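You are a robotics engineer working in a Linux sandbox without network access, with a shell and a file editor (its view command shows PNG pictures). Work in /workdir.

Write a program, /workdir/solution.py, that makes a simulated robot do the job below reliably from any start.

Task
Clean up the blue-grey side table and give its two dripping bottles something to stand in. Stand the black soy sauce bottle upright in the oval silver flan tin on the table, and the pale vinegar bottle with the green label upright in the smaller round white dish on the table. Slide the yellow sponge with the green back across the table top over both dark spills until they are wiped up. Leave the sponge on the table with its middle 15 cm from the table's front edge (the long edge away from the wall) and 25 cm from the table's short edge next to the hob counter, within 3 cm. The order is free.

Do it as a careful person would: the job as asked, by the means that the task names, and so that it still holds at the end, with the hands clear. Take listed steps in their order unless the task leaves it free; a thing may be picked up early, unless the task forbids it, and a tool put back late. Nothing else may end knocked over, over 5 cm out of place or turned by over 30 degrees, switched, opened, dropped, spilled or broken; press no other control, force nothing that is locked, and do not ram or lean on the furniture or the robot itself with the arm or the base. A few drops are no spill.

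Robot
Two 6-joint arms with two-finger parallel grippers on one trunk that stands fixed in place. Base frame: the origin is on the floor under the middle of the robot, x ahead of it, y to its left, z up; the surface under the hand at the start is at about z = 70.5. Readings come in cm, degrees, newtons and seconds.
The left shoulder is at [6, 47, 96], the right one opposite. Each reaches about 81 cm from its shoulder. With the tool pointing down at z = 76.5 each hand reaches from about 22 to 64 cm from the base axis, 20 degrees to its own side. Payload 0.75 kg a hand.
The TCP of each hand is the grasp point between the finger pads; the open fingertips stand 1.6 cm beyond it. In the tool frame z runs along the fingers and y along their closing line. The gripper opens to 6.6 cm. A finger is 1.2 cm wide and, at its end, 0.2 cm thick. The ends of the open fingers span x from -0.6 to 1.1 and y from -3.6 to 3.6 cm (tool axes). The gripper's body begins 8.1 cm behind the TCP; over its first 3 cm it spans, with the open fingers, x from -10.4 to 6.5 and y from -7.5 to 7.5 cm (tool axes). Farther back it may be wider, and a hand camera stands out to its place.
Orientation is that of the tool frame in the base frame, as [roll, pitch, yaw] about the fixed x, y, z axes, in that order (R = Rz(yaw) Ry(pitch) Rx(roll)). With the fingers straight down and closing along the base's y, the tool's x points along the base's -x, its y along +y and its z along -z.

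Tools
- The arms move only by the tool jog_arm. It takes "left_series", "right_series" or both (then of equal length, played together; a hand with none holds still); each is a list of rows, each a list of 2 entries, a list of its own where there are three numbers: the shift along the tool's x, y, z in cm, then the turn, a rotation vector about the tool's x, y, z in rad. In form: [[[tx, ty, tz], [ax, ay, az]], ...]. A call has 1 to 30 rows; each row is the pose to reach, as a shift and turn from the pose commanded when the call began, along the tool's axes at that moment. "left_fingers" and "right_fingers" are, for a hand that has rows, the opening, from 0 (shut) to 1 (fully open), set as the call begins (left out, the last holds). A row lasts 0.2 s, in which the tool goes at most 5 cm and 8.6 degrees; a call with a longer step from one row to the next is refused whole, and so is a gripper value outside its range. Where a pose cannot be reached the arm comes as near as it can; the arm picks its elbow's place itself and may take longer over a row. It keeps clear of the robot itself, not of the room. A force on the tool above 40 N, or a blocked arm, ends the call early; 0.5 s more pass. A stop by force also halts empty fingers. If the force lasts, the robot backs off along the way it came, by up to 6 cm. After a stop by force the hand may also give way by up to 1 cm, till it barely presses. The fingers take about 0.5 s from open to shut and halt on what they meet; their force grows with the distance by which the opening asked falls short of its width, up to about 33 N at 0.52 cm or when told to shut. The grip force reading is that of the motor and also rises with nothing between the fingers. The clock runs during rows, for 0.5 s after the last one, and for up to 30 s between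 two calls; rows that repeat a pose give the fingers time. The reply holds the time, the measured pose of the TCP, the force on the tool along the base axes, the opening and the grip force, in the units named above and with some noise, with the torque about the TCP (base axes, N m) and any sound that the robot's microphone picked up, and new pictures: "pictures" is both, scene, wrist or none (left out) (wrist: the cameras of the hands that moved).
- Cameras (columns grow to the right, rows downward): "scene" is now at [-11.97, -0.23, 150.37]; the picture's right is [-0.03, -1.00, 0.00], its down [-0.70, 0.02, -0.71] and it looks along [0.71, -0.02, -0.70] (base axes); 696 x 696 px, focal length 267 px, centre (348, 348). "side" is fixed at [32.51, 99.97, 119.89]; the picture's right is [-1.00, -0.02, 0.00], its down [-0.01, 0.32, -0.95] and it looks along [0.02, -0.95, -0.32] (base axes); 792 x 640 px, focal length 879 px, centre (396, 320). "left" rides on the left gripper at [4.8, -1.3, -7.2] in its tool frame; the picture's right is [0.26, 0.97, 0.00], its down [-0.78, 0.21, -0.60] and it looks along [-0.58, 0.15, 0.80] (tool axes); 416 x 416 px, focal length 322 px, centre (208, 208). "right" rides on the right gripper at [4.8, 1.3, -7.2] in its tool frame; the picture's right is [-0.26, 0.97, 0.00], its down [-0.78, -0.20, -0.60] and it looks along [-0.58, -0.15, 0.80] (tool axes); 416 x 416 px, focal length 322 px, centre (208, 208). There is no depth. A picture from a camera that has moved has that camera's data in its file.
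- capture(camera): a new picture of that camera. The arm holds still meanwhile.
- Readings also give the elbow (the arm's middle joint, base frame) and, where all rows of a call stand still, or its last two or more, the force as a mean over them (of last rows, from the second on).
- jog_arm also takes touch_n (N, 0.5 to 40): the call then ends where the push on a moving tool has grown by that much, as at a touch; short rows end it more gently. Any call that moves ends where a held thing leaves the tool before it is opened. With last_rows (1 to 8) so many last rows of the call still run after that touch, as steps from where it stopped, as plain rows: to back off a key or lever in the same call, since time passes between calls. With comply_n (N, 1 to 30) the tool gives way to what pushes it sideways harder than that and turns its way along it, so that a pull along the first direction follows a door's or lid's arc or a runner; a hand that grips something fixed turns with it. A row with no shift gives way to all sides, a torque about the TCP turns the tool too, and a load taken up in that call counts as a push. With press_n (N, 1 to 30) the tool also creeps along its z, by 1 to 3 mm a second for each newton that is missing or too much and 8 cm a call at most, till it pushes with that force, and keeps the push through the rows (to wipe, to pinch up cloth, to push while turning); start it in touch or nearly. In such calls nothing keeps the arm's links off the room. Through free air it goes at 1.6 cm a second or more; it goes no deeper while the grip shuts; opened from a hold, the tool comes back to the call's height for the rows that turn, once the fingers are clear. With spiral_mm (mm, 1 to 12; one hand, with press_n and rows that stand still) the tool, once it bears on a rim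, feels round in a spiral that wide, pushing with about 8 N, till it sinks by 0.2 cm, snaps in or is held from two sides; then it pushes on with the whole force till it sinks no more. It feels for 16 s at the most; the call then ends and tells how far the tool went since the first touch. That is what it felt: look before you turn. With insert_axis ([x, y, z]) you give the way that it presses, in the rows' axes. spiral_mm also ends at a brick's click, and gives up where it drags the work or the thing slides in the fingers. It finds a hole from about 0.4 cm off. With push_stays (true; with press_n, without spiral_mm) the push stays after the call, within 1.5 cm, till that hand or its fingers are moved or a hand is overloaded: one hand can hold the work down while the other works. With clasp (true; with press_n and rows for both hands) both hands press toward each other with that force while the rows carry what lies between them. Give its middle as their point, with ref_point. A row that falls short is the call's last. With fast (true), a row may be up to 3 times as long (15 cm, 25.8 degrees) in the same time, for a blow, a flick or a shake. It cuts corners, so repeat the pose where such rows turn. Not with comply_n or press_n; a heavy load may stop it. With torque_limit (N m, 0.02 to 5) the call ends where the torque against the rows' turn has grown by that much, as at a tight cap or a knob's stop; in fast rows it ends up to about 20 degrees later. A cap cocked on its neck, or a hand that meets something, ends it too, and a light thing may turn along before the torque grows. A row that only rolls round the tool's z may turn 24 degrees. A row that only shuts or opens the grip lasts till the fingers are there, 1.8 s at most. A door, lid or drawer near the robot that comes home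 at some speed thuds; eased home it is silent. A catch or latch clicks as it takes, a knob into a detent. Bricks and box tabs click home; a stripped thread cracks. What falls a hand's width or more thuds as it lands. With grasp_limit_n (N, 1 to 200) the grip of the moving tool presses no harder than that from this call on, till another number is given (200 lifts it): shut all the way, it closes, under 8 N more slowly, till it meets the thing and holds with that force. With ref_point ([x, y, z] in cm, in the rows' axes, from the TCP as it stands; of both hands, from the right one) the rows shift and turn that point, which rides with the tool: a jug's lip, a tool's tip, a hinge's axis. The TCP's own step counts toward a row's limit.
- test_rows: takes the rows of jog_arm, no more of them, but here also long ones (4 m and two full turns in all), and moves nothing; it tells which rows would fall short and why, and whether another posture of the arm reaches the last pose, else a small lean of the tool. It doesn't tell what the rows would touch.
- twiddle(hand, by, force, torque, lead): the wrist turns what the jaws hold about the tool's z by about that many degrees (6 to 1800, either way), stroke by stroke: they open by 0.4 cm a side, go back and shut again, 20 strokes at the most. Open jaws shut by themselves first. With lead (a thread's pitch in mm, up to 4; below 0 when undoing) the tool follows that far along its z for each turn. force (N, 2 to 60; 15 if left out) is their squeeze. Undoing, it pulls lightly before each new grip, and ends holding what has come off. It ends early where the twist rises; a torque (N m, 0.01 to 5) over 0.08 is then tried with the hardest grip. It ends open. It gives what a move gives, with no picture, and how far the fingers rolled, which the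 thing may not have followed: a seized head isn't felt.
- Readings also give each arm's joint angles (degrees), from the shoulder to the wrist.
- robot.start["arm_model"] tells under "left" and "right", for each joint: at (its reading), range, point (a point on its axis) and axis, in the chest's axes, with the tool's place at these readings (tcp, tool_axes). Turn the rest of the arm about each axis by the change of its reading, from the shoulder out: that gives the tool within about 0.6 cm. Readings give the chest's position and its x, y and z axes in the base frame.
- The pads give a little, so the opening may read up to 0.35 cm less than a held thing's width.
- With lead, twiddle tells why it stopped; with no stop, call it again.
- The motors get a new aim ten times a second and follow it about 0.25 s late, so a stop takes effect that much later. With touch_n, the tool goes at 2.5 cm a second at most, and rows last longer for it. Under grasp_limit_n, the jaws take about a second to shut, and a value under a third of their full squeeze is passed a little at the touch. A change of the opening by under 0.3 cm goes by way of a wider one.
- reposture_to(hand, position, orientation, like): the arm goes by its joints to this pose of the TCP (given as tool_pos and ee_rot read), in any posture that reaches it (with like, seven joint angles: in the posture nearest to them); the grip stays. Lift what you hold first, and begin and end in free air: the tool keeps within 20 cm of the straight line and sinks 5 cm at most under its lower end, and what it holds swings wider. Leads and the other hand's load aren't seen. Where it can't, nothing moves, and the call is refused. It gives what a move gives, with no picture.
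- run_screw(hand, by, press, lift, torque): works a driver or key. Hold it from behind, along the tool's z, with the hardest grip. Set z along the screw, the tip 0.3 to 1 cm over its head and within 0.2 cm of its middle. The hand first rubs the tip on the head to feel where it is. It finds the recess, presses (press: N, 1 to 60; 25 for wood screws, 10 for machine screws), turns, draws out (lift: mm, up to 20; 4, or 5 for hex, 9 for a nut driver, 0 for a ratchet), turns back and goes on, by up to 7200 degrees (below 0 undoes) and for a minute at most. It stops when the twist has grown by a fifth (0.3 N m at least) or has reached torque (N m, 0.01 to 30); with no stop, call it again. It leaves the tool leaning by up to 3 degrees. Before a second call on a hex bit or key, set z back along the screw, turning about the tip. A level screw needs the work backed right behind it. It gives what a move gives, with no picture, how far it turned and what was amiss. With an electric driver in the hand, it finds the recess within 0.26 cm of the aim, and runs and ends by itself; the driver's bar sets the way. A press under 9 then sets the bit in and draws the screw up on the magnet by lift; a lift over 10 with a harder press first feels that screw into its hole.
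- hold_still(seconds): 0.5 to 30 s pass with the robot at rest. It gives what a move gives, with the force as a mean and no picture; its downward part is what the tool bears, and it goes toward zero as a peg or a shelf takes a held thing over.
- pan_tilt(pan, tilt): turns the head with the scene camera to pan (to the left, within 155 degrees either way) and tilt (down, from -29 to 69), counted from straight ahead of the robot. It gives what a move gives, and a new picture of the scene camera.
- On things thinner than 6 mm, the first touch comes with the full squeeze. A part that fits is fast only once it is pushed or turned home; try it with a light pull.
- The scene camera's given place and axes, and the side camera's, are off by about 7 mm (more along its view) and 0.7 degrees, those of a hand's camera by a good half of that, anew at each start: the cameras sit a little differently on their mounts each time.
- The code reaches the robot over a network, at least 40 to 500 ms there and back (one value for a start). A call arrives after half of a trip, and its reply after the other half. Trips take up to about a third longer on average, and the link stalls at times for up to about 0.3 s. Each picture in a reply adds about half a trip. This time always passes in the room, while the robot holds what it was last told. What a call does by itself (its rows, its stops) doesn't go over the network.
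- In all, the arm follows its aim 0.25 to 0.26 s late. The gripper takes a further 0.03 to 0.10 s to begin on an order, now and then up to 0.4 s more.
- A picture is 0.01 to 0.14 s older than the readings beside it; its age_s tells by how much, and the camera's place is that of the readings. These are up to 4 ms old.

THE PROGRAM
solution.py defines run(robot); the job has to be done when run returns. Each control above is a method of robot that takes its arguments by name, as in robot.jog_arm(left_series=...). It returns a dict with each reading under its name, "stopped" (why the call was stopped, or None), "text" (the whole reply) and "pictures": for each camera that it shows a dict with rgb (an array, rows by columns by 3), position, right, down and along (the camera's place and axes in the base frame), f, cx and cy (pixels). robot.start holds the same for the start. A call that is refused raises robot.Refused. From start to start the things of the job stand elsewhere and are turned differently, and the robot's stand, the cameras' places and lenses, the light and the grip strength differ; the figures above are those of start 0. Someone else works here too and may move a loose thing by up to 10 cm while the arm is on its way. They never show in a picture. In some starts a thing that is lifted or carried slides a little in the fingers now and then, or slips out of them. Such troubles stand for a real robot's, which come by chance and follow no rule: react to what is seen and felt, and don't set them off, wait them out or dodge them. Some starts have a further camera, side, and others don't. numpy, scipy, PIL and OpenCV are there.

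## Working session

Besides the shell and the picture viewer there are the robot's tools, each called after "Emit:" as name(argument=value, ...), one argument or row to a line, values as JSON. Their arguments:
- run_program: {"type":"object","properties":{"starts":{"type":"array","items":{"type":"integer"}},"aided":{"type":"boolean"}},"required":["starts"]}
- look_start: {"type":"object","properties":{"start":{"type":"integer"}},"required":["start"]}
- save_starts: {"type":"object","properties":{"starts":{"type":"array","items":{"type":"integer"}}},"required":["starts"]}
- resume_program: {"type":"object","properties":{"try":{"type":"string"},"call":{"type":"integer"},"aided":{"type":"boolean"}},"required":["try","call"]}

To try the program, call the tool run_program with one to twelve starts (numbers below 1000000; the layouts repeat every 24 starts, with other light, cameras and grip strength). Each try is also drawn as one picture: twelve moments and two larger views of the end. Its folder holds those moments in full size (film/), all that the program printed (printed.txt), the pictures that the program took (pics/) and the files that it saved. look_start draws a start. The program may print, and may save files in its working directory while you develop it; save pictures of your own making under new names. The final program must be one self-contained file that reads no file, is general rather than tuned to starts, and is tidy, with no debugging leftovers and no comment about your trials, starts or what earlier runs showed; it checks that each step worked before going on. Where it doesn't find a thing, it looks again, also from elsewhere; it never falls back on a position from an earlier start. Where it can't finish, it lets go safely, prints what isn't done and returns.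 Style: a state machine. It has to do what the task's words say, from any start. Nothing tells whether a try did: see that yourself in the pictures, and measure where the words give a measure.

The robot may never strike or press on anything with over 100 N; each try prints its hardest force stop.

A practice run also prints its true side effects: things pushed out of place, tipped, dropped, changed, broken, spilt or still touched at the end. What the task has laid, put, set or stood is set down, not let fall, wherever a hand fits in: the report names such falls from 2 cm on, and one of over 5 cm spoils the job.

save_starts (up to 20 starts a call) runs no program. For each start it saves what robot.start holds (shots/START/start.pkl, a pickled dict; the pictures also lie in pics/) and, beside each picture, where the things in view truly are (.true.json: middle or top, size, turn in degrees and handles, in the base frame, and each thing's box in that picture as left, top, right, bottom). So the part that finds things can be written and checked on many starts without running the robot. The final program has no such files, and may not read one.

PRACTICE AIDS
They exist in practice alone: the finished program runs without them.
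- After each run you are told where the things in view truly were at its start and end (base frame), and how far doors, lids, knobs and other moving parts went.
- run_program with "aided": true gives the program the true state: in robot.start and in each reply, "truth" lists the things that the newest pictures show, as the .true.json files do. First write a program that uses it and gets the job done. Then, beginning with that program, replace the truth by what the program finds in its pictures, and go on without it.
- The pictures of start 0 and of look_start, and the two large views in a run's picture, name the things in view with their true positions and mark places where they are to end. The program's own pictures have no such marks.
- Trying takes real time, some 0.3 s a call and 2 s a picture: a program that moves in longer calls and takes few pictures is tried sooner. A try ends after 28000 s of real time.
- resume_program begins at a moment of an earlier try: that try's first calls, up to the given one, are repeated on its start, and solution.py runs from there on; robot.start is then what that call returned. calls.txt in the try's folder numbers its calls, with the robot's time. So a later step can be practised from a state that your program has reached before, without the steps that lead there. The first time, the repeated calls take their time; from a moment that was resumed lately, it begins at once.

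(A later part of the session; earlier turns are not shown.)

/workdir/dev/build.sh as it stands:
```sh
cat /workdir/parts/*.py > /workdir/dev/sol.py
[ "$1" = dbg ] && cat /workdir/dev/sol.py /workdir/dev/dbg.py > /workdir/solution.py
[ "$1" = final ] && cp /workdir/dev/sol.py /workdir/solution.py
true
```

```bash
cd /workdir; sh dev/build.sh final; wc -l solution.py; python -m pyflakes solution.py 2>&1 | head; awk 'length>120' solution.py | wc -l; sed -n 1,420p solution.py
```

```text
1692 solution.py
python3.13: No module named pyflakes
11
"""Stand two bottles in their vessels, wipe up the spills and leave the sponge at its mark.

The scene camera finds everything on the table and guides a bottle's foot into its vessel;
the hand cameras guide the grasps. Lengths are in cm and angles in degrees, in the base frame.
"""
from collections import Counter, namedtuple
from copy import copy
from dataclasses import dataclass, field
from enum import Enum, auto
from functools import lru_cache, partial
from itertools import islice, product

import cv2
import numpy as np
from scipy.spatial.transform import Rotation

TABLE_Z = 70.5
TABLE_DEPTH, TABLE_LENGTH, TABLE_BEVEL = 62.0, 110.0, 0.5
MARK_FROM_FRONT, MARK_FROM_HOB_SIDE = 15.0, 25.0
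MARK = np.array([MARK_FROM_FRONT - TABLE_DEPTH / 2, TABLE_LENGTH / 2 - MARK_FROM_HOB_SIDE, 0])
DECK_FRONT, DECK_TOP = 18.5, 83.0

BOTTLE_RADIUS, BOTTLE_HEIGHT = 3.1, 22.0
CAP_RADIUS, CAP_HEIGHT, CAP_AREA = 1.4, 1.35, 5.5
CAP_LEVEL = BOTTLE_HEIGHT - CAP_HEIGHT / 2
LABEL_LOW, LABEL_HIGH = 2.6, 11.5
SPONGE_LENGTH, SPONGE_WIDTH, SPONGE_HEIGHT = 9.3, 6.3, 3.2
SPONGE_PAD_LEVEL = 2.5
SPARE_BOTTLE_RADIUS, SPARE_BOTTLE_HEIGHT = 2.8, 19.0
CADDY_DEPTH, CADDY_LENGTH, CADDY_HEIGHT = 10.0, 22.0, 17.0

Vessel = namedtuple("Vessel", "half_length half_width height seat")
VESSELS = {"tin": Vessel(6.15, 4.08, 3.55, 0.4), "dish": Vessel(3.7, 3.7, 2.3, 1.0)}
VESSEL_OF = {"soy": "tin", "vinegar": "dish"}
HANDS = ("left", "right")
UP = np.array([0.0, 0.0, 1.0])


# ---------------------------------------------------------------- geometry

def norm(v):
    return np.linalg.norm(v, axis=-1)


def unit(v):
    return v / np.maximum(norm(v), 1e-9)[..., None]


def turn(vector):
    """The rotation matrix of a rotation vector given in degrees."""
    return cv2.Rodrigues(np.radians(np.asarray(vector, float)))[0]


def turn_vector(rot):
    return Rotation.from_matrix(rot).as_rotvec(degrees=True)


def heading(v):
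    return float(np.degrees(np.arctan2(v[1], v[0])))


def lean_of(axis):
    return float(np.degrees(np.arccos(np.clip(axis[2], -1, 1))))


def tilted_to(axis):
    """The least rotation that takes the vertical to an axis."""
    return turn(lean_of(axis) * unit(np.cross(UP, axis)))


def corner_angle(a, b, opposite):
    return float(np.degrees(np.arccos(np.clip((a * a + b * b - opposite * opposite) / (2 * a * b), -1, 1))))


def wrap(angle, period=360.0):
    return (angle + period / 2) % period - period / 2


def at_height(point, z):
    return np.array([point[0], point[1], z], float)


def ellipse(a, b, z, count=48, middle=0.0, half_arc=180.0):
    t = np.radians(middle + half_arc * np.linspace(-1, 1, count, endpoint=half_arc < 180))
    return np.stack([a * np.cos(t), b * np.sin(t), np.full(count, float(z))], 1)


def box(half_x, half_y, levels):
    signs = ((1, 1), (1, -1), (-1, -1), (-1, 1))
    return np.array([[i * half_x, j * half_y, z] for z in levels for i, j in signs], float)


@dataclass
class Pose:
    pos: np.ndarray
    rot: np.ndarray = field(default_factory=lambda: np.eye(3))

    def world(self, points):
        return self.pos + np.asarray(points, float) @ self.rot.T

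    def local(self, points):
        return (np.asarray(points, float) - self.pos) @ self.rot

    def shifted(self, shift):
        return Pose(self.pos + shift, self.rot)

    def inverse(self):
        return Pose(-self.pos @ self.rot, self.rot.T)

    def __matmul__(self, other):
        return Pose(self.world(other.pos), self.rot @ other.rot)

    @property
    def yaw(self):
        return heading(self.rot[:, 0])


# ---------------------------------------------------------------- pictures and outline fitting

TONES = {
    "light": (1 / 3, 1 / 3, 1 / 3),
    "dark": (-1 / 3, -1 / 3, -1 / 3),
    "warm": (1, 0, -1),
    "cool": (-1, 0, 1),
    "red": (1, -1.3, 0),
    "green": (-1, 1, 0),
    "dark green": (-1, 0.3, 0),
    "yellow": (1, 0, -0.6),
}

# A curve on a thing across which a tone rises by at least `contrast` toward the point(s) `inner`.
Edge = namedtuple("Edge", "tone contrast points inner")
# `seen` is the share of the outline that is in view, `support` the share of that which fits.
Fit = namedtuple("Fit", "pose seen support")


def sample(image, pixels, mode=cv2.INTER_LINEAR):
    grid = np.asarray(pixels, np.float32).reshape(len(pixels), -1, 2)
    values = cv2.remap(image, grid[..., 0], grid[..., 1], mode, borderMode=cv2.BORDER_REPLICATE)
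    return values.reshape(np.shape(pixels)[:-1] + image.shape[2:])


def grow(mask, pixels):
    kernel = cv2.getStructuringElement(cv2.MORPH_ELLIPSE, (2 * pixels + 1, 2 * pixels + 1))
    return cv2.dilate(mask.astype(np.uint8), kernel) > 0


def blobs(mask, least):
    """The pixels (column, row) of each connected patch, the largest first."""
    count, labels, stats, _ = cv2.connectedComponentsWithStats(mask.astype(np.uint8), connectivity=4)
    areas = stats[:, cv2.CC_STAT_AREA]
    order = sorted((i for i in range(1, count) if areas[i] >= least), key=lambda i: -areas[i])
    return [np.argwhere(labels == i)[:, ::-1] for i in order]


class View:
    """A picture with its camera; its colours are scaled so that the table top is (1, 1, 1)."""

    def __init__(self, picture, camera=None, white=None):
        self.camera = camera or self.given_camera(picture)
        self.focal = picture["f"]
        self.centre = np.array([picture["cx"], picture["cy"]]) - 0.5
        raw = cv2.GaussianBlur(np.asarray(picture["rgb"], np.float32), (0, 0), 0.6)
        self.shape = raw.shape[:2]
        self.white = self.table_colour(raw) if white is None else white
        self.rgb = raw / np.float32(self.white)
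        self.tones = {name: self.rgb @ np.float32(mix) for name, mix in TONES.items()}
        self.tones["red"] = np.maximum(self.tones["red"], 0)

    @staticmethod
    def given_camera(picture):
        axes = np.array([picture["right"], picture["down"], picture["along"]], float).T
        return Pose(np.array(picture["position"], float), Rotation.from_matrix(axes).as_matrix())

    def table_colour(self, raw):
        grid = np.array([[x, y, TABLE_Z] for x in range(32, 78, 2) for y in range(-40, 41, 2)])
        pixels = self.project(grid)
        pixels = pixels[self.inside(pixels)]
        colours = sample(raw, pixels) if len(pixels) > 20 else raw[::8, ::8].reshape(-1, 3)
        lit = colours[:, 2] >= 0.6 * np.percentile(colours[:, 2], 75)
        return np.maximum(np.median(colours[lit], 0), 5)

    def project(self, points):
        p = self.camera.local(points)
        return self.centre + self.focal * p[..., :2] / np.maximum(p[..., 2:], 1e-3)

    def rays(self, pixels):
        flat = (np.asarray(pixels) - self.centre) / self.focal
        return np.concatenate([flat, np.ones_like(flat[..., :1])], -1) @ self.camera.rot.T

    def on_level(self, pixels, z):
        rays = self.rays(pixels)
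        return self.camera.pos + rays * (z - self.camera.pos[2]) / np.minimum(rays[..., 2:], -1e-3)

    def scale(self, point):
        """Pixels per cm at a point."""
        return self.focal / max(self.camera.local(point)[2], 1.0)

    def inside(self, pixels, border=3):
        return np.all((pixels >= border) & (pixels <= np.array(self.shape[::-1]) - 1 - border), -1)

    def cover(self, *bodies):
        """The mask of the pixels that convex bodies, each given by its points, cover."""
        mask = np.zeros(self.shape, np.uint8)
        for points in bodies:
            points = points[self.camera.local(points)[:, 2] > 1]
            if len(points) > 2:
                hull = cv2.convexHull(np.int32(np.round(self.project(points) * 8)))
                cv2.fillConvexPoly(mask, hull, 1, shift=3)
        return mask > 0

    def cover_balls(self, centres, radii):
        mask = np.zeros(self.shape, np.uint8)
        for centre, radius in zip(centres, radii):
            if self.camera.local(centre)[2] > radius + 5:
                column, row = np.round(self.project(centre))
                cv2.circle(mask, (int(column), int(row)), int(radius * self.scale(centre) + 2), 1, -1)
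        return mask > 0

    def colour(self, name):
        r, g, b = np.moveaxis(self.rgb, -1, 0)
        if name == "red":
            return (r > 3.3 * g) & (r > 3.3 * b) & (r > 0.38)
        if name == "green":
            return (g > 1.7 * r) & (g > 1.3 * b) & (g > 0.3)
        if name == "greenish":
            return (g > 1.2 * r) & (g > 1.2 * b)
        if name == "yellow":
            return (g > 2.3 * b) & (r > g) & (r < 2 * g) & (g > 0.55)
        if name == "yellowish":
            return (g > 1.8 * b) & (r < 2 * g)
        if name == "beige":
            return (r > 1.05 * b) & (r < 2.3 * b) & (g < 1.05 * r)
        if name == "black":
            return np.maximum(np.maximum(r / 1.35, g), b) < 0.55
        raise ValueError(name)


def freedom(shift, tilt=(0, 0, 0), pivot=(0, 0, 0)):
    """The ways in which a pose may shift, or turn about a point `pivot` away, each at its likely size."""
    moves = np.diag(np.concatenate([shift, tilt]).astype(float))
    moves[:, :3] += np.cross(pivot, np.radians(moves[:, 3:]))
    return moves[moves.any(1)]


def trace(view, outline, pose, hidden):
    """Per edge: the edge, its visible points, their pixels and inward normals; and the share seen."""
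    traced, total = [], 0
    for edge in outline(pose.local(view.camera.pos)):
        pixels = view.project(pose.world(edge.points))
        normals = unit(np.gradient(pixels, axis=0)[:, ::-1] * [1, -1])
        normals *= np.sign(np.sum(normals * (view.project(pose.world(edge.inner)) - pixels), 1))[:, None]
        keep = view.inside(pixels)
        if hidden is not None:
            keep &= sample(hidden.view(np.uint8), pixels, cv2.INTER_NEAREST) == 0
        total += len(keep)
        if keep.any():
            traced.append((edge, edge.points[keep], pixels[keep], normals[keep]))
    return traced, sum(len(t[1]) for t in traced) / max(total, 1)


def rise(view, edge, pixels, normals):
    """How much the edge's tone rises across these pixels, in units of its least contrast."""
    tone, step = view.tones[edge.tone], normals[:, None]
    ahead, behind = (sample(tone, pixels + s * step, cv2.INTER_CUBIC) for s in (1, -1))
    return (ahead - behind) / edge.contrast


def best_shift(view, traced, reach):
    steps = np.arange(-np.ceil(reach), np.ceil(reach) + 1)
    shifts = np.stack(np.meshgrid(steps, steps), -1).reshape(-1, 2)
    score = sum(np.tanh(np.maximum(rise(view, edge, pixels[:, None] + shifts, normals), 0) / 3).sum(0)
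                for edge, _, pixels, normals in traced)
    return shifts[np.argmax(score * (1 - 0.1 * (norm(shifts) / reach) ** 2))]


def match_edges(view, traced, shift, reach):
    """The outline's points for which an edge lies near, with that edge's pixel and normal."""
    steps = np.arange(-reach, reach + 0.1, 0.25)
    matches = []
    for edge, points, pixels, normals in traced:
        strength = rise(view, edge, (pixels + shift)[:, None] + steps[:, None] * normals[:, None], normals)
        peak = np.argmax(strength * (1 - 0.3 * (steps / reach) ** 2), 1)
        top = strength[np.arange(len(peak)), peak]
        weight = np.maximum(strength - 0.6 * top[:, None], 0) * (np.abs(steps - steps[peak, None]) < 1.6)
        offset = weight @ steps / np.maximum(weight.sum(1), 1e-9)
        found = top > 1
        matches.append((points[found], (pixels + shift + offset[:, None] * normals)[found], normals[found]))
    return [np.concatenate(part) for part in zip(*matches)]


def fit_outline(view, outline, pose, moves, search=0, reaches=(3, 2, 2), hidden=None, slack=1.0):
    """Move a pose, within `moves`, until its outline lies on the picture's edges."""
    used, seen, support = np.zeros(len(moves)), 0.0, 0.0
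    for reach in reaches:
        traced, seen = trace(view, outline, pose, hidden)
        if not traced:
            return Fit(pose, 0.0, 0.0)
        shift, search = best_shift(view, traced, search) if search else 0, 0
        points, targets, normals = match_edges(view, traced, shift, reach)
        if len(points) < 5:
            return Fit(pose, seen, 0.0)
        for tolerance in (50.0, reach, reach / 2, slack / 2):
            world = pose.world(points)
            pixels = view.project(world)
            miss = np.sum(normals * (targets - pixels), 1)
            flow = moves[:, None, :3] + np.cross(np.radians(moves[:, None, 3:]), world - pose.pos)
            slope = np.sum(normals * (view.project(world + 1e-3 * flow) - pixels), -1) / 1e-3
            weighted = slope / (1 + (miss / tolerance) ** 2) / slack ** 2
            step = np.linalg.solve(weighted @ slope.T + np.eye(len(moves)), weighted @ miss - used)
            used += step
            pose = Pose(pose.pos + step @ moves[:, :3], turn(step @ moves[:, 3:]) @ pose.rot)
        support = np.sum(np.abs(miss) < slack) / sum(len(t[1]) for t in traced)
    return Fit(pose, seen, float(support))


def best_fit(fits):
    return max(fits, key=lambda fit: fit.seen * (fit.support - 0.4), default=Fit(None, 0.0, 0.0))


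# ---------------------------------------------------------------- outlines, as seen from `eye`

def table_outline(eye):
    a, b, c, d = box(TABLE_DEPTH / 2, TABLE_LENGTH / 2 - TABLE_BEVEL, [0])
    middle = np.zeros(3)
    return [Edge("cool", 0.08, np.linspace(a, b, 110)[2:-2], middle),
            Edge("cool", 0.1, np.linspace(b, c, 90)[2:-2], middle),
            Edge("light", 0.12, np.linspace(d, a, 90)[2:-2], middle)]


def flanks(eye, tone, contrast, radius, low, high, count):
    """The two side lines of an upright cylinder."""
    half_arc = np.degrees(np.arccos(min(radius / norm(eye[:2]), 1.0)))
    axis = np.linspace(low, high, count)[:, None] * UP
    return [Edge(tone, contrast, axis + side, axis) for side in ellipse(radius, radius, 0, 2, heading(eye), half_arc)]


def bottle_outline(name, eye):
    def band(tone, contrast, level, side):
        points = ellipse(BOTTLE_RADIUS, BOTTLE_RADIUS, level, 20, heading(eye), 62)
        return Edge(tone, contrast, points, points + 0.2 * side * UP)

    if name == "soy":
        return [band("light", 0.3, LABEL_LOW, 1), band("light", 0.3, LABEL_HIGH, -1),
                *flanks(eye, "warm", 0.2, BOTTLE_RADIUS, LABEL_LOW + 0.5, LABEL_HIGH - 1, 16),
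                *flanks(eye, "dark", 0.15, BOTTLE_RADIUS, LABEL_HIGH + 0.8, 14.5, 5)]
    return [band("dark green", 0.25, LABEL_LOW, 1), band("dark green", 0.25, LABEL_HIGH, -1),
            *flanks(eye, "yellow", 0.12, BOTTLE_RADIUS - 0.05, LABEL_HIGH + 0.3, 12.8, 4),
            Edge("yellow", 0.12, ellipse(2.9, 2.9, 13.0, 16, heading(eye) + 180, 85), 13.0 * UP),
            Edge("yellow", 0.12, ellipse(3.05, 3.05, 0.25, 16, heading(eye), 80), 0.25 * UP)]


def cap_outline(level, eye):
    """The red cap, its middle `level` above the origin. Its top looks pale at a flat angle and is then left out."""
    edges = flanks(eye, "red", 0.05, CAP_RADIUS, level - 0.5, level + 0.5, 8)
    half_arc = np.degrees(np.arccos(min(CAP_RADIUS / norm(eye[:2]), 1.0)))
    for side in (-1, 1):
        z = level + side * CAP_HEIGHT / 2
        top_shows = side > 0 and eye[2] > z
        arc = (heading(eye) + 180, 160 - half_arc) if top_shows else (heading(eye), max(half_arc - 20, 5))
        points = ellipse(CAP_RADIUS - 0.04, CAP_RADIUS - 0.04, z, 14, *arc)
        if side < 0 or not 60 < lean_of(unit(eye - z * UP)) < 88:
            edges.append(Edge("red", 0.05, points, points - 0.2 * side * UP))
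    return edges


def capped_bottle_outline(name, eye):
    return bottle_outline(name, eye) + cap_outline(CAP_LEVEL, eye)


def vessel_outline(name, eye):
    vessel = VESSELS[name]
    return [Edge("warm", 0.1, ellipse(*vessel[:3], 64), vessel.height * UP)]


def sponge_outline(eye):
    corners = box(SPONGE_LENGTH / 2, SPONGE_WIDTH / 2, [0])
    edges = []
    for a, b in zip(corners, np.roll(corners, 1, 0)):
        side = np.linspace(a, b, int(3 * norm(a - b)))[3:-3]
        middle = (a + b) / 2
        level = SPONGE_PAD_LEVEL if (eye - middle) @ middle > 0 else SPONGE_HEIGHT - 0.1
        edges.append(Edge("green", 0.1, side + level * UP, SPONGE_HEIGHT * UP))
    return edges


def finger_corners(side):
    """An open finger's outline in the tool frame: up its pad, across its tip, down its back."""
    return np.array([[-0.65, 3.35, -2.4], [-0.05, 3.35, 1.6], [1.05, 3.35, 1.6], [1.13, 4.68, -0.23]]) * [1, side, 1]


def finger_outline(eye):
    edges = []
    for side in (-1, 1):
        corners = finger_corners(side)
        for a, b, count in zip(corners, corners[1:], (40, 16, 28)):
            edges.append(Edge("dark", 0.12, np.linspace(a, b, count)[2:-2], corners.mean(0)))
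    return edges


# ---------------------------------------------------------------- what is on the table

CELL, STAIN_CELL = 0.5, 0.25
SPILL_COUNT = 2
UNMOVED_BONUS = 0.14


def top_down_grid(pose, half_x, half_y, cell=CELL):
    xs, ys = np.meshgrid(np.arange(-half_x, half_x + 0.01, cell), np.arange(-half_y, half_y + 0.01, cell), indexing="ij")
    return pose.world(np.stack([xs, ys, 0 * xs], -1))


def overhead(view, image, grid):
    return sample(image.astype(np.float32), view.project(grid))


def locate_table(view, hidden):
    """The pose of the table's top, x toward the wall, or None."""
    light = view.tones["light"]
    plain = (light > 0.6) & (light < 1.7) & (np.abs(view.tones["warm"]) < 0.2 * light)
```

```bash
cd /workdir; sed -n 420,850p solution.py
```

```text
    plain = (light > 0.6) & (light < 1.7) & (np.abs(view.tones["warm"]) < 0.2 * light)
    guesses = []
    for yaw in range(-24, 25, 4):
        grid = top_down_grid(Pose(np.array([60.0, 0.0, TABLE_Z]), turn(yaw * UP)), 65, 95, 1.0)
        top = overhead(view, plain, grid) * view.inside(view.project(grid))
        kernel = np.pad(np.ones((int(TABLE_DEPTH) + 1, int(TABLE_LENGTH) - 1), np.float32), 4, constant_values=-1)
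        kernel[8:-8, 8:-8] = kernel[:8] = 0
        score = cv2.filter2D(top, -1, kernel, borderType=cv2.BORDER_CONSTANT)
        guesses.append((score.max(), Pose(grid[np.unravel_index(score.argmax(), score.shape)], turn(yaw * UP))))
    hidden = hidden | grow(view.colour("green"), 3)
    fits = []
    for _, pose in sorted(guesses, key=lambda guess: -guess[0])[:3]:
        sliding = freedom([5, 5, 0], [0, 0, 5])
        camera_play = freedom([0, 0, 0.6], [0.5, 0.5, 0], view.camera.pos - pose.pos)
        pose = fit_outline(view, table_outline, pose, sliding, 0, (9, 7), hidden, 5).pose
        fits.append(fit_outline(view, table_outline, pose, np.vstack([sliding, camera_play]), 0, (6, 4, 2, 2), hidden))
    fit = best_fit(fits)
    if fit.seen < 0.5 or fit.support < 0.5:
        return None
    mark = view.on_level(view.project(fit.pose.world(MARK)), TABLE_Z)
    return Pose(mark, turn(fit.pose.yaw * UP)) @ Pose(-MARK)


def bodies_of(name, pose):
    """A thing as convex bodies, each given by its points."""
    def round_body(*rings):
        return pose.world(np.vstack([ellipse(radius, radius, z, 16) for radius, z in rings]))

    if name in VESSEL_OF:
        shoulder = 15.2 if name == "soy" else 12.7
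        return [round_body((BOTTLE_RADIUS, 0), (BOTTLE_RADIUS, shoulder), (1.3, shoulder + 3.3)),
                round_body((CAP_RADIUS, shoulder), (CAP_RADIUS, BOTTLE_HEIGHT))]
    if name == "spare bottle":
        return [round_body((SPARE_BOTTLE_RADIUS, 0), (SPARE_BOTTLE_RADIUS, 11), (1.5, SPARE_BOTTLE_HEIGHT))]
    if name in VESSELS:
        a, b, height, _ = VESSELS[name]
        return [pose.world(np.vstack([ellipse(a + 0.2, b + 0.2, height, 24), ellipse(a - 0.5, b - 0.5, 0, 24)]))]
    if name == "sponge":
        return [pose.world(box(SPONGE_LENGTH / 2, SPONGE_WIDTH / 2, [0, SPONGE_HEIGHT]))]
    return [pose.world(box(CADDY_DEPTH / 2 + 1, CADDY_LENGTH / 2 + 1, [0, CADDY_HEIGHT]))]


def posts_of(name, pose):
    """A thing as upright cylinders: rows of x, y, top and radius."""
    if name in VESSEL_OF:
        posts = [(0, 0, 5, BOTTLE_RADIUS), (0, 0, 17, BOTTLE_RADIUS), (0, 0, BOTTLE_HEIGHT, CAP_RADIUS + 0.2)]
    elif name == "spare bottle":
        posts = [(0, 0, 14, SPARE_BOTTLE_RADIUS), (0, 0, SPARE_BOTTLE_HEIGHT, 2.0)]
    elif name in VESSELS:
        a, b, height, _ = VESSELS[name]
        posts = [(x, 0, height, b + 0.1) for x in {b - a, 0, a - b}]
    elif name == "sponge":
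        posts = [(x, y, SPONGE_HEIGHT, 1.8) for x in (-3, 0, 3) for y in (-1.5, 1.5)]
    else:
        posts = [(x, y, CADDY_HEIGHT, 3.2) for x in (-2.5, 2.5) for y in np.linspace(-8.5, 8.5, 5)]
    posts = np.array(posts, float)
    return np.column_stack([pose.world(posts[:, :3]), posts[:, 3]])


def top_share(colour, view, name, pose, hidden):
    """How much of what shows of a flat thing's top has this colour."""
    body = bodies_of(name, pose)[0]
    top = view.cover(body[body[:, 2] > body[:, 2].mean()]) & ~hidden
    return view.colour(colour)[top].sum() / max(top.sum(), 1)


def stains(view, table, hidden):
    """Patches that are darker and browner than the table around them; shadows are bluer."""
    grid = top_down_grid(table, TABLE_DEPTH / 2 - 1, TABLE_LENGTH / 2 - 2, STAIN_CELL)
    rgb = overhead(view, view.rgb, grid)
    around = cv2.medianBlur(np.uint8(np.clip(rgb * 100, 0, 255)), 61) / 100
    red, _, blue = np.moveaxis(rgb / np.maximum(around, 0.75), -1, 0)
    stained = (blue < 0.65) & (red > 1.1 * blue + 0.02)
    stained &= (overhead(view, hidden, grid) == 0) & view.inside(view.project(grid))
    return [grid[cells[:, 1], cells[:, 0]] for cells in blobs(stained, 8)]


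def film_contrast(view, spill):
    """How much the colour still changes across the border that a spill had."""
    middle, ways = spill.mean(0), ellipse(1, 1, 0, 36)
    border = middle + ways * np.max((spill - middle) @ ways.T, 0)[:, None]
    inner, outer = (sum(sample(view.rgb, view.project(border + side * step * ways)) for step in (0.7, 1.0, 1.3))
                    for side in (-1, 1))
    return np.abs(np.median(inner / np.maximum(outer, 1e-3), 0) - 1).max()


class Table:
    """The table and the latest knowledge of what stands on it."""

    def __init__(self, pose):
        self.pose, self.mark = pose, pose.world(MARK)
        self.grid = top_down_grid(pose, TABLE_DEPTH / 2, TABLE_LENGTH / 2)
        self.things = {}
        self.rim_seen = dict.fromkeys(VESSELS, 0.0)
        self.spills, self.wiped = [], []

    def imagine(self, name, point):
        """The same table with one thing moved."""
        table = copy(self)
        table.things = {**self.things, name: Pose(point)}
        return table

    def inset(self, points):
        """How far points lie inside the table's edges."""
        return np.min([TABLE_DEPTH / 2, TABLE_LENGTH / 2] - np.abs(self.pose.local(points)[..., :2]), -1)

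    def posts(self, *without):
        posts = [posts_of(name, pose) for name, pose in self.things.items() if name not in without]
        return np.vstack(posts + [np.empty((0, 4))])

    def clearance(self, balls, *without):
        """The least gap between the balls and the things on the table."""
        posts = self.posts(*without)
        across, over = norm(balls[:, None, :2] - posts[:, :2]) - posts[:, 3], balls[:, 2:3] - posts[:, 2]
        return np.min(np.hypot(np.maximum(across, 0), np.maximum(over, 0)) - balls[:, 3:], initial=np.inf)

    def spots(self, near, spacing):
        points = top_down_grid(self.pose, TABLE_DEPTH / 2 - 7, TABLE_LENGTH / 2 - 10, spacing).reshape(-1, 3)
        return points[np.argsort(sum(norm(points - point) for point in near))]

    def free_spots(self, name, near, spacing=3):
        """Places where a thing can be put down, the nearest first."""
        spots = [at_height(near, TABLE_Z), *self.spots([near], spacing)]
        return [spot for spot in spots if self.inset(spot) > 5 and self.clearance(np.append(spot, 0)[None], name) > 7]

    def covered(self, view, *names):
        bodies = [body for name in names if name in self.things for body in bodies_of(name, self.things[name])]
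        return grow(view.cover(*bodies), 2)

    def screened(self, view, name, point):
        """The pixels covered by the other bottles that stand nearer to the camera than a point."""
        def distance(place):
            return norm((place - view.camera.pos)[:2])

        bottles = {*VESSEL_OF, "spare bottle"} & self.things.keys() - {name}
        return self.covered(view, *(other for other in bottles if distance(self.things[other].pos) < distance(point) - 2))

    def holds(self, vessel, bottle):
        if vessel not in self.things or bottle not in self.things:
            return False
        foot = self.things[vessel].local(self.things[bottle].pos)
        return bool(norm(foot[:2] / (np.array(VESSELS[vessel][:2]) - BOTTLE_RADIUS + 1.2)) < 1)

    def placed(self, bottle):
        return self.holds(VESSEL_OF[bottle], bottle) and lean_of(self.things[bottle].rot[:, 2]) < 5.5

    def sponge_at_mark(self):
        return "sponge" in self.things and norm(self.things["sponge"].pos - self.mark) < 1.4

    def spills_wiped(self):
        return len(self.wiped) == SPILL_COUNT

    def jobs(self):
        """The things that still have to be handled; a bottle that crowds the spills comes first."""
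        sponge = [] if self.spills_wiped() and self.sponge_at_mark() else ["sponge"]
        return sorted(sponge + [name for name in VESSEL_OF if not self.placed(name)], key=self.crowds_spills, reverse=True)

    def crowds_spills(self, name):
        if name == "sponge" or name not in self.things or self.goal(name) is None or not self.spills:
            return False
        now, later = (norm(np.vstack(self.spills) - point).min() for point in (self.things[name].pos, self.goal(name)))
        return now < min(later, 16)

    def goal(self, name):
        """Where a thing has to end, or None while its vessel has not been found."""
        if name == "sponge":
            return self.mark
        return self.things[VESSEL_OF[name]].pos if VESSEL_OF[name] in self.things else None

    def missing(self):
        names = [name for name in (*VESSEL_OF, *VESSELS, "sponge") if name not in self.things]
        return names + ["spill"] * (SPILL_COUNT - len(self.spills) - len(self.wiped))

    def survey(self, view, hidden, held=None):
        """Bring everything up to date but the held thing; `hidden` masks the robot."""
        hidden = hidden | self.covered(view, held)
        for name in VESSEL_OF:
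            if name != held:
                self.find_bottle(view, name, hidden)
        hidden = hidden | self.covered(view, *VESSEL_OF, "spare bottle")
        if held != "sponge":
            self.find_sponge(view, hidden | self.covered(view, "caddy"))
        hidden = hidden | self.covered(view, "sponge")
        self.find_vessels(view, hidden, held)
        if "spill" in self.missing():
            self.find_spills(view, hidden | self.covered(view, *VESSELS, "caddy"))

    def add_missing(self, view, hidden):
        """Take from another camera's view those missing things that it shows plainly."""
        other = Table(self.pose)
        other.things = {name: pose for name, pose in self.things.items() if name in ("caddy", "spare bottle")}
        other.survey(view, hidden)
        for name in other.things.keys() & self.missing():
            if other.rim_seen.get(name, 1) > 0.6:
                self.things[name] = other.things[name]

    def record(self, name, fit, view, outline, hidden):
        """Take a good fit; without one, keep the last place only while it is out of sight."""
        out_of_sight = name in self.things and trace(view, outline, self.things[name], hidden)[1] < 0.6
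        if fit.support > 0.65 and fit.seen > (0.6 if out_of_sight else 0.3) and self.believable(name, fit):
            self.things[name] = fit.pose
        elif not out_of_sight:
            self.things.pop(name, None)

    def near_last_place(self, name, pose, distance):
        return name in self.things and norm(pose.pos - self.things[name].pos) < distance

    def believable(self, name, fit):
        """Far from its last place, a thing has to be seen plainly."""
        return name not in self.things or self.near_last_place(name, fit.pose, 14) or min(fit.seen, fit.support) > 0.85

    def find_clutter(self, view):
        """The spare bottle and the caddy, which only have to be kept clear of."""
        for pixels in blobs(view.colour("yellow"), 15):
            cap = view.on_level(pixels.mean(0), TABLE_Z + SPARE_BOTTLE_HEIGHT - 0.8)
            bottle = Pose(at_height(cap, TABLE_Z))
            body = view.cover(*bodies_of("spare bottle", bottle))
            cap_sized = len(pixels) < 2.5 * CAP_AREA * view.scale(cap) ** 2
            if self.inset(cap) > 0 and cap_sized and np.sum(view.tones["cool"][body] > 0.5) >= 12:
                self.things["spare bottle"] = bottle
                break
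        for pixels in blobs(view.colour("green"), 800)[:1]:
            lowest = [(column, pixels[pixels[:, 0] == column, 1].max()) for column in np.unique(pixels[:, 0])]
            x, y, _ = self.pose.local(view.on_level(lowest, TABLE_Z)).T
            ends = np.percentile(y[x < np.median(x) + 1.5], [0, 100])
            if ends[1] - ends[0] > 0.75 * CADDY_LENGTH or "caddy" not in self.things:
                self.things["caddy"] = self.pose @ Pose(np.array([np.median(x) + CADDY_DEPTH / 2, ends.mean(), 0]))

    def bottle_guesses(self, view):
        """A bottle under each red cap: on the table, or with its foot in a vessel close by."""
        for pixels in blobs(view.colour("red"), 15)[:6]:
            cap = view.on_level(pixels.mean(0), TABLE_Z + CAP_LEVEL)
            if self.inset(cap) > -2:
                yield Pose(at_height(cap, TABLE_Z))
            for name in VESSELS.keys() & self.things.keys():
                axis = unit(cap - self.things[name].pos)
                if lean_of(axis) < 25:
                    yield Pose(self.things[name].pos, tilted_to(axis))

    def seat_at(self, point):
        return sum(VESSELS[name].seat for name in VESSELS.keys() & self.things.keys()
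                   if norm((point - self.things[name].pos)[:2]) < 4.5)

    def find_bottle(self, view, name, hidden):
        fits = []
        for guess in [*self.bottle_guesses(view), *filter(None, [self.things.get(name)])]:
            seat = self.seat_at(guess.pos)
            pose = Pose(at_height(guess.pos, TABLE_Z + seat), guess.rot)
            mask = hidden | self.screened(view, name, pose.pos)
            moves = freedom([2, 2, 0], [4, 4, 0] if seat else [1, 1, 0], CAP_LEVEL * UP)
            pose = fit_outline(view, partial(capped_bottle_outline, name), pose, moves, 0, (6, 4, 2, 2), mask).pose
            body = fit_outline(view, partial(bottle_outline, name), pose, freedom([0.05] * 3), 0, (2,), mask)
            fits.append(body._replace(pose=pose))
        if name in self.things:
            hidden = hidden | self.screened(view, name, self.things[name].pos)
        self.record(name, best_fit(fits), view, partial(bottle_outline, name), hidden)

    def placements(self, view, outline, hidden, yaws):
        """The likeliest poses on the table of a thing whose outline lies at one height."""
        edges = outline(100 * UP)
        points = np.vstack([edge.points for edge in edges])
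        inward = np.vstack([unit(np.cross(UP, np.gradient(edge.points, axis=0))) for edge in edges])
        inward *= -np.sign(np.sum(inward * points, 1))[:, None]
        grid = self.grid + points[0, 2] * UP
        valid = (overhead(view, hidden, grid) == 0) * view.inside(view.project(grid))
        slope = np.stack(np.gradient(overhead(view, view.tones[edges[0].tone], grid)), -1)
        slope /= np.hypot(norm(slope), edges[0].contrast / 2)[..., None]
        evidence = np.pad(np.insert(slope, 2, -0.5, -1) * valid[..., None], ((16, 16), (16, 16), (0, 0)))
        scores = np.zeros((len(yaws), *valid.shape))
        for score, yaw in zip(scores, yaws):
            cells = np.round(points @ turn(-yaw * UP) / CELL).astype(int) + 16
            for (i, j, _), normal in zip(cells, inward @ turn(-yaw * UP)):
                score += evidence[i:i + len(score), j:j + len(score[0])] @ (normal + UP) / len(points)
        poses = []
        while scores.max() > 0.02 and len(poses) < 4:
            k, i, j = np.unravel_index(scores.argmax(), scores.shape)
            poses.append(Pose(self.grid[i, j], self.pose.rot @ turn(yaws[k] * UP)))
            scores[:, norm(self.grid - self.grid[i, j]) < 5] = 0
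        return poses

    def find_sponge(self, view, hidden):
        guesses = self.placements(view, sponge_outline, hidden, range(0, 180, 10))
        moves = freedom([1, 1, 0], [0, 0, 10])
        fit = best_fit(fit_outline(view, sponge_outline, pose, moves, hidden=hidden)
                       for pose in guesses if top_share("green", view, "sponge", pose, hidden) > 0.55)
        self.record("sponge", fit, view, sponge_outline, hidden)

    def vessel_options(self, view, name, hidden, held):
        """The places where a vessel may be, each with a score; the fit is None for 'nowhere'."""
        outline = partial(vessel_outline, name)
        moves = freedom([1, 1, 0], [0, 0, 10 * (name == "tin")])
        standing = [bottle for bottle in VESSEL_OF if bottle != held and bottle in self.things]
        options = [(0.0, None)]
        guesses = self.placements(view, outline, hidden, range(0, 180, 15) if name == "tin" else [0])
        if name in self.things:
            guesses.append(self.things[name])
            seen = trace(view, outline, self.things[name], hidden)[1]
            if seen < 0.25 or any(self.holds(name, bottle) for bottle in standing):
                options.append((UNMOVED_BONUS, Fit(self.things[name], 0.0, 0.0)))
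        for guess in guesses:
            fit = fit_outline(view, outline, guess, moves, hidden=hidden)
            inside = [bottle for bottle in standing if self.near_last_place(bottle, fit.pose, 5.8)]
            possible = all(VESSEL_OF[bottle] == name and fit.seen > 0.35 for bottle in inside) and self.believable(name, fit)
            unmoved = np.mean([self.near_last_place(name, fit.pose, distance) for distance in (0.5, 2.5)])
            beige, black = (top_share(colour, view, name, fit.pose, hidden) for colour in ("beige", "black"))
            if possible and fit.support > 0.7 and fit.seen > 0.2 and min(beige, 1 - black) > 0.5 - 0.3 * unmoved:
                options.append((fit.seen * (fit.support - 0.6) + UNMOVED_BONUS * unmoved, fit))
        return options

    def find_vessels(self, view, hidden, held):
        pairs = product(*(self.vessel_options(view, name, hidden, held) for name in VESSELS))
        apart = [(a + b, (tin, dish)) for (a, tin), (b, dish) in pairs
                 if tin is None or dish is None or norm(tin.pose.pos - dish.pose.pos) > 6.5]
        for name, fit in zip(VESSELS, max(apart, key=lambda pair: pair[0])[1]):
            if fit is None:
                self.things.pop(name, None)
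            elif fit.seen >= self.rim_seen[name] or not self.near_last_place(name, fit.pose, 0.5):
                self.things[name], self.rim_seen[name] = fit.pose, fit.seen

    def find_spills(self, view, hidden):
        def blueness(patch):
            return np.median(sample(view.rgb, view.project(patch))[:, 2])

        for patch in sorted(stains(view, self.pose, hidden), key=blueness):
            known = any(norm(patch.mean(0) - spill.mean(0)) < 5 for spill in self.spills + self.wiped)
            if "spill" in self.missing() and not known and 14 < len(patch) * STAIN_CELL ** 2 < 90 and blueness(patch) < 0.35:
                self.spills.append(patch)

    def inspect_spills(self, view, hidden):
        """Count as wiped each spill whose place is in sight and shows neither stain nor film."""
        hidden = hidden | self.covered(view, *self.things)
        patches, spills, self.spills = stains(view, self.pose, grow(hidden, 3)), self.spills, []
        for spill in spills:
            left = [patch for patch in patches if norm(patch[:, None] - spill[::4]).min() < 1]
            out_of_sight = sample(hidden.astype(np.float32), view.project(spill)).mean() > 0.5
            if left or out_of_sight or film_contrast(view, spill) > 0.1:
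                self.spills.append(np.vstack([spill, *left]))
            else:
                self.wiped.append(spill)


# ---------------------------------------------------------------- the arms

UPPER_ARM, FOREARM, HAND_LENGTH = 30.59, 30.0, 20.0
EASY_REACH, WRIST_REACH = 51.0, 56.0
HOISTING_LEVER = 47.0
FULL_OPENING = 6.6
PAD, FINGER_END = np.array([0.35, 0.0, -0.3]), np.array([0.8, 0.0, 1.6])
TRANSIT_Z = TABLE_Z + BOTTLE_HEIGHT + 10
# Degrees that each joint, from the shoulder out, loses to gravity and to friction:
# always, per metre that the arm beyond it stands out, and per N m of load.
SAG = np.array([[0.0, 0.45, -0.1, 0.0, 0.0, 0.0], [0.0, 2.6, 1.6, 0.0, 1.0, 0.0], [0.0, 0.37, 0.12, 0.0, 1.0, 0.0]])
FRICTION = np.array([[0.17, 0.35, 0.37, 0.4, 0.2, 0.4], [0.0, 2.0, 0.0, 0.0, 0.0, 0.0], [0.0, 0.1, 0.0, 0.0, 0.0, 0.0]])


class Setback(Exception):
    """A step did not work out; the program recovers and looks again."""


def hand_rotation(azimuth, pitch=90.0):
    """The fingers point `pitch` below the horizontal and close across `azimuth`."""
    return turn(azimuth * UP) @ turn([0, 90 + pitch, 0])


def hand_balls(opening):
    """The hand as balls in the tool frame: rows of x, y, z and radius."""
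    finger = ((0.5, 0.1, 1.0, 0.6), (0.4, 1.0, -1.5, 1.3), (0.3, 1.5, -4.8, 2.5))
    balls = [(x, side * (opening / 2 + y), z, radius) for x, y, z, radius in finger for side in (-1, 1)]
    balls += [(0, y, -9.5, 2.8) for y in np.linspace(-5.2, 5.2, 5)]
    balls += [(5.4, y, -8.2, 1.9) for y in (-1.3, 1.3)]
    return np.array(balls + [(-8.0, 0, -12.7, 3.3), (-2, 0, -13, 4), (0, 0, -17, 3.8), (0, 0, -HAND_LENGTH, 4)])


class Arm:
    """One arm. It takes and gives true poses and leads its soft joints so that they get there."""

    def __init__(self, robot, name):
        self.robot, self.name = robot, name
        chest = Pose(np.array(robot.start["chest position"]), np.array(robot.start["chest axes"]).T)
        self.shoulder = chest.world(robot.start["arm_model"][name]["point"][1])
        self.extra_sag, self.extra_friction = np.zeros(6), np.zeros(6)
        self.load = 0.0
        self.error = Pose(np.zeros(3))
        self.read(robot.start)
        self.command, self.command_known = self.resting_command(), False
        self.home = self.raised(20, 26)

    def read(self, reply):
        rot = Rotation.from_euler("xyz", reply[f"{self.name}_ee_rot"], degrees=True).as_matrix()
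        self.reading = Pose(np.array(reply[f"{self.name}_tool_pos"], float), rot)
        self.width, self.squeeze = reply[f"{self.name}_width"], reply[f"{self.name}_grip_force"]
        self.angles = list(reply[f"{self.name}_joint angles"])

    def resting_command(self):
        """The command under which the hand stays where it is and presses on nothing."""
        return self.pose_at(self.joints(self.reading) - self.losses(self.reading)[0])

    def stopped_command(self):
        """The command after a stop: the pose from which the hand has since sunk to its reading."""
        sag, friction = self.losses(self.reading)
        return self.pose_at(self.joints(self.reading) - np.clip(0, sag - friction, sag + friction))

    def raised(self, inward, distance):
        """A pose high above everything, fingers down, at an angle toward the robot's middle."""
        azimuth = -np.sign(self.shoulder[1]) * inward
        return Pose(at_height(self.shoulder + distance * turn(azimuth * UP)[:, 0], TRANSIT_Z + 5), hand_rotation(azimuth))

    def bearing(self, point):
        return heading(point - self.shoulder)

    def outward(self, point):
        return unit(at_height(point - self.shoulder, 0))

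    def forearm(self, pose):
        """The forearm's frame at the wrist, with z along it."""
        waist, lift, fold = self.joints(pose)[:3]
        return Pose(self.wrist(pose), turn(waist * UP) @ turn([0, lift + fold, 0]))

    def turned_at_wrist(self, pose, rot):
        forearm = self.forearm(pose)
        return Pose(forearm.pos, forearm.rot @ rot) @ forearm.inverse() @ pose

    def true_pose(self, reading):
        """The error of a reading is a turn of the hand on the forearm, and a shift."""
        return self.turned_at_wrist(reading, self.error.rot).shifted(self.error.pos)

    def reading_at(self, pose):
        return self.turned_at_wrist(pose.shifted(-self.error.pos), self.error.rot.T)

    @property
    def pose(self):
```

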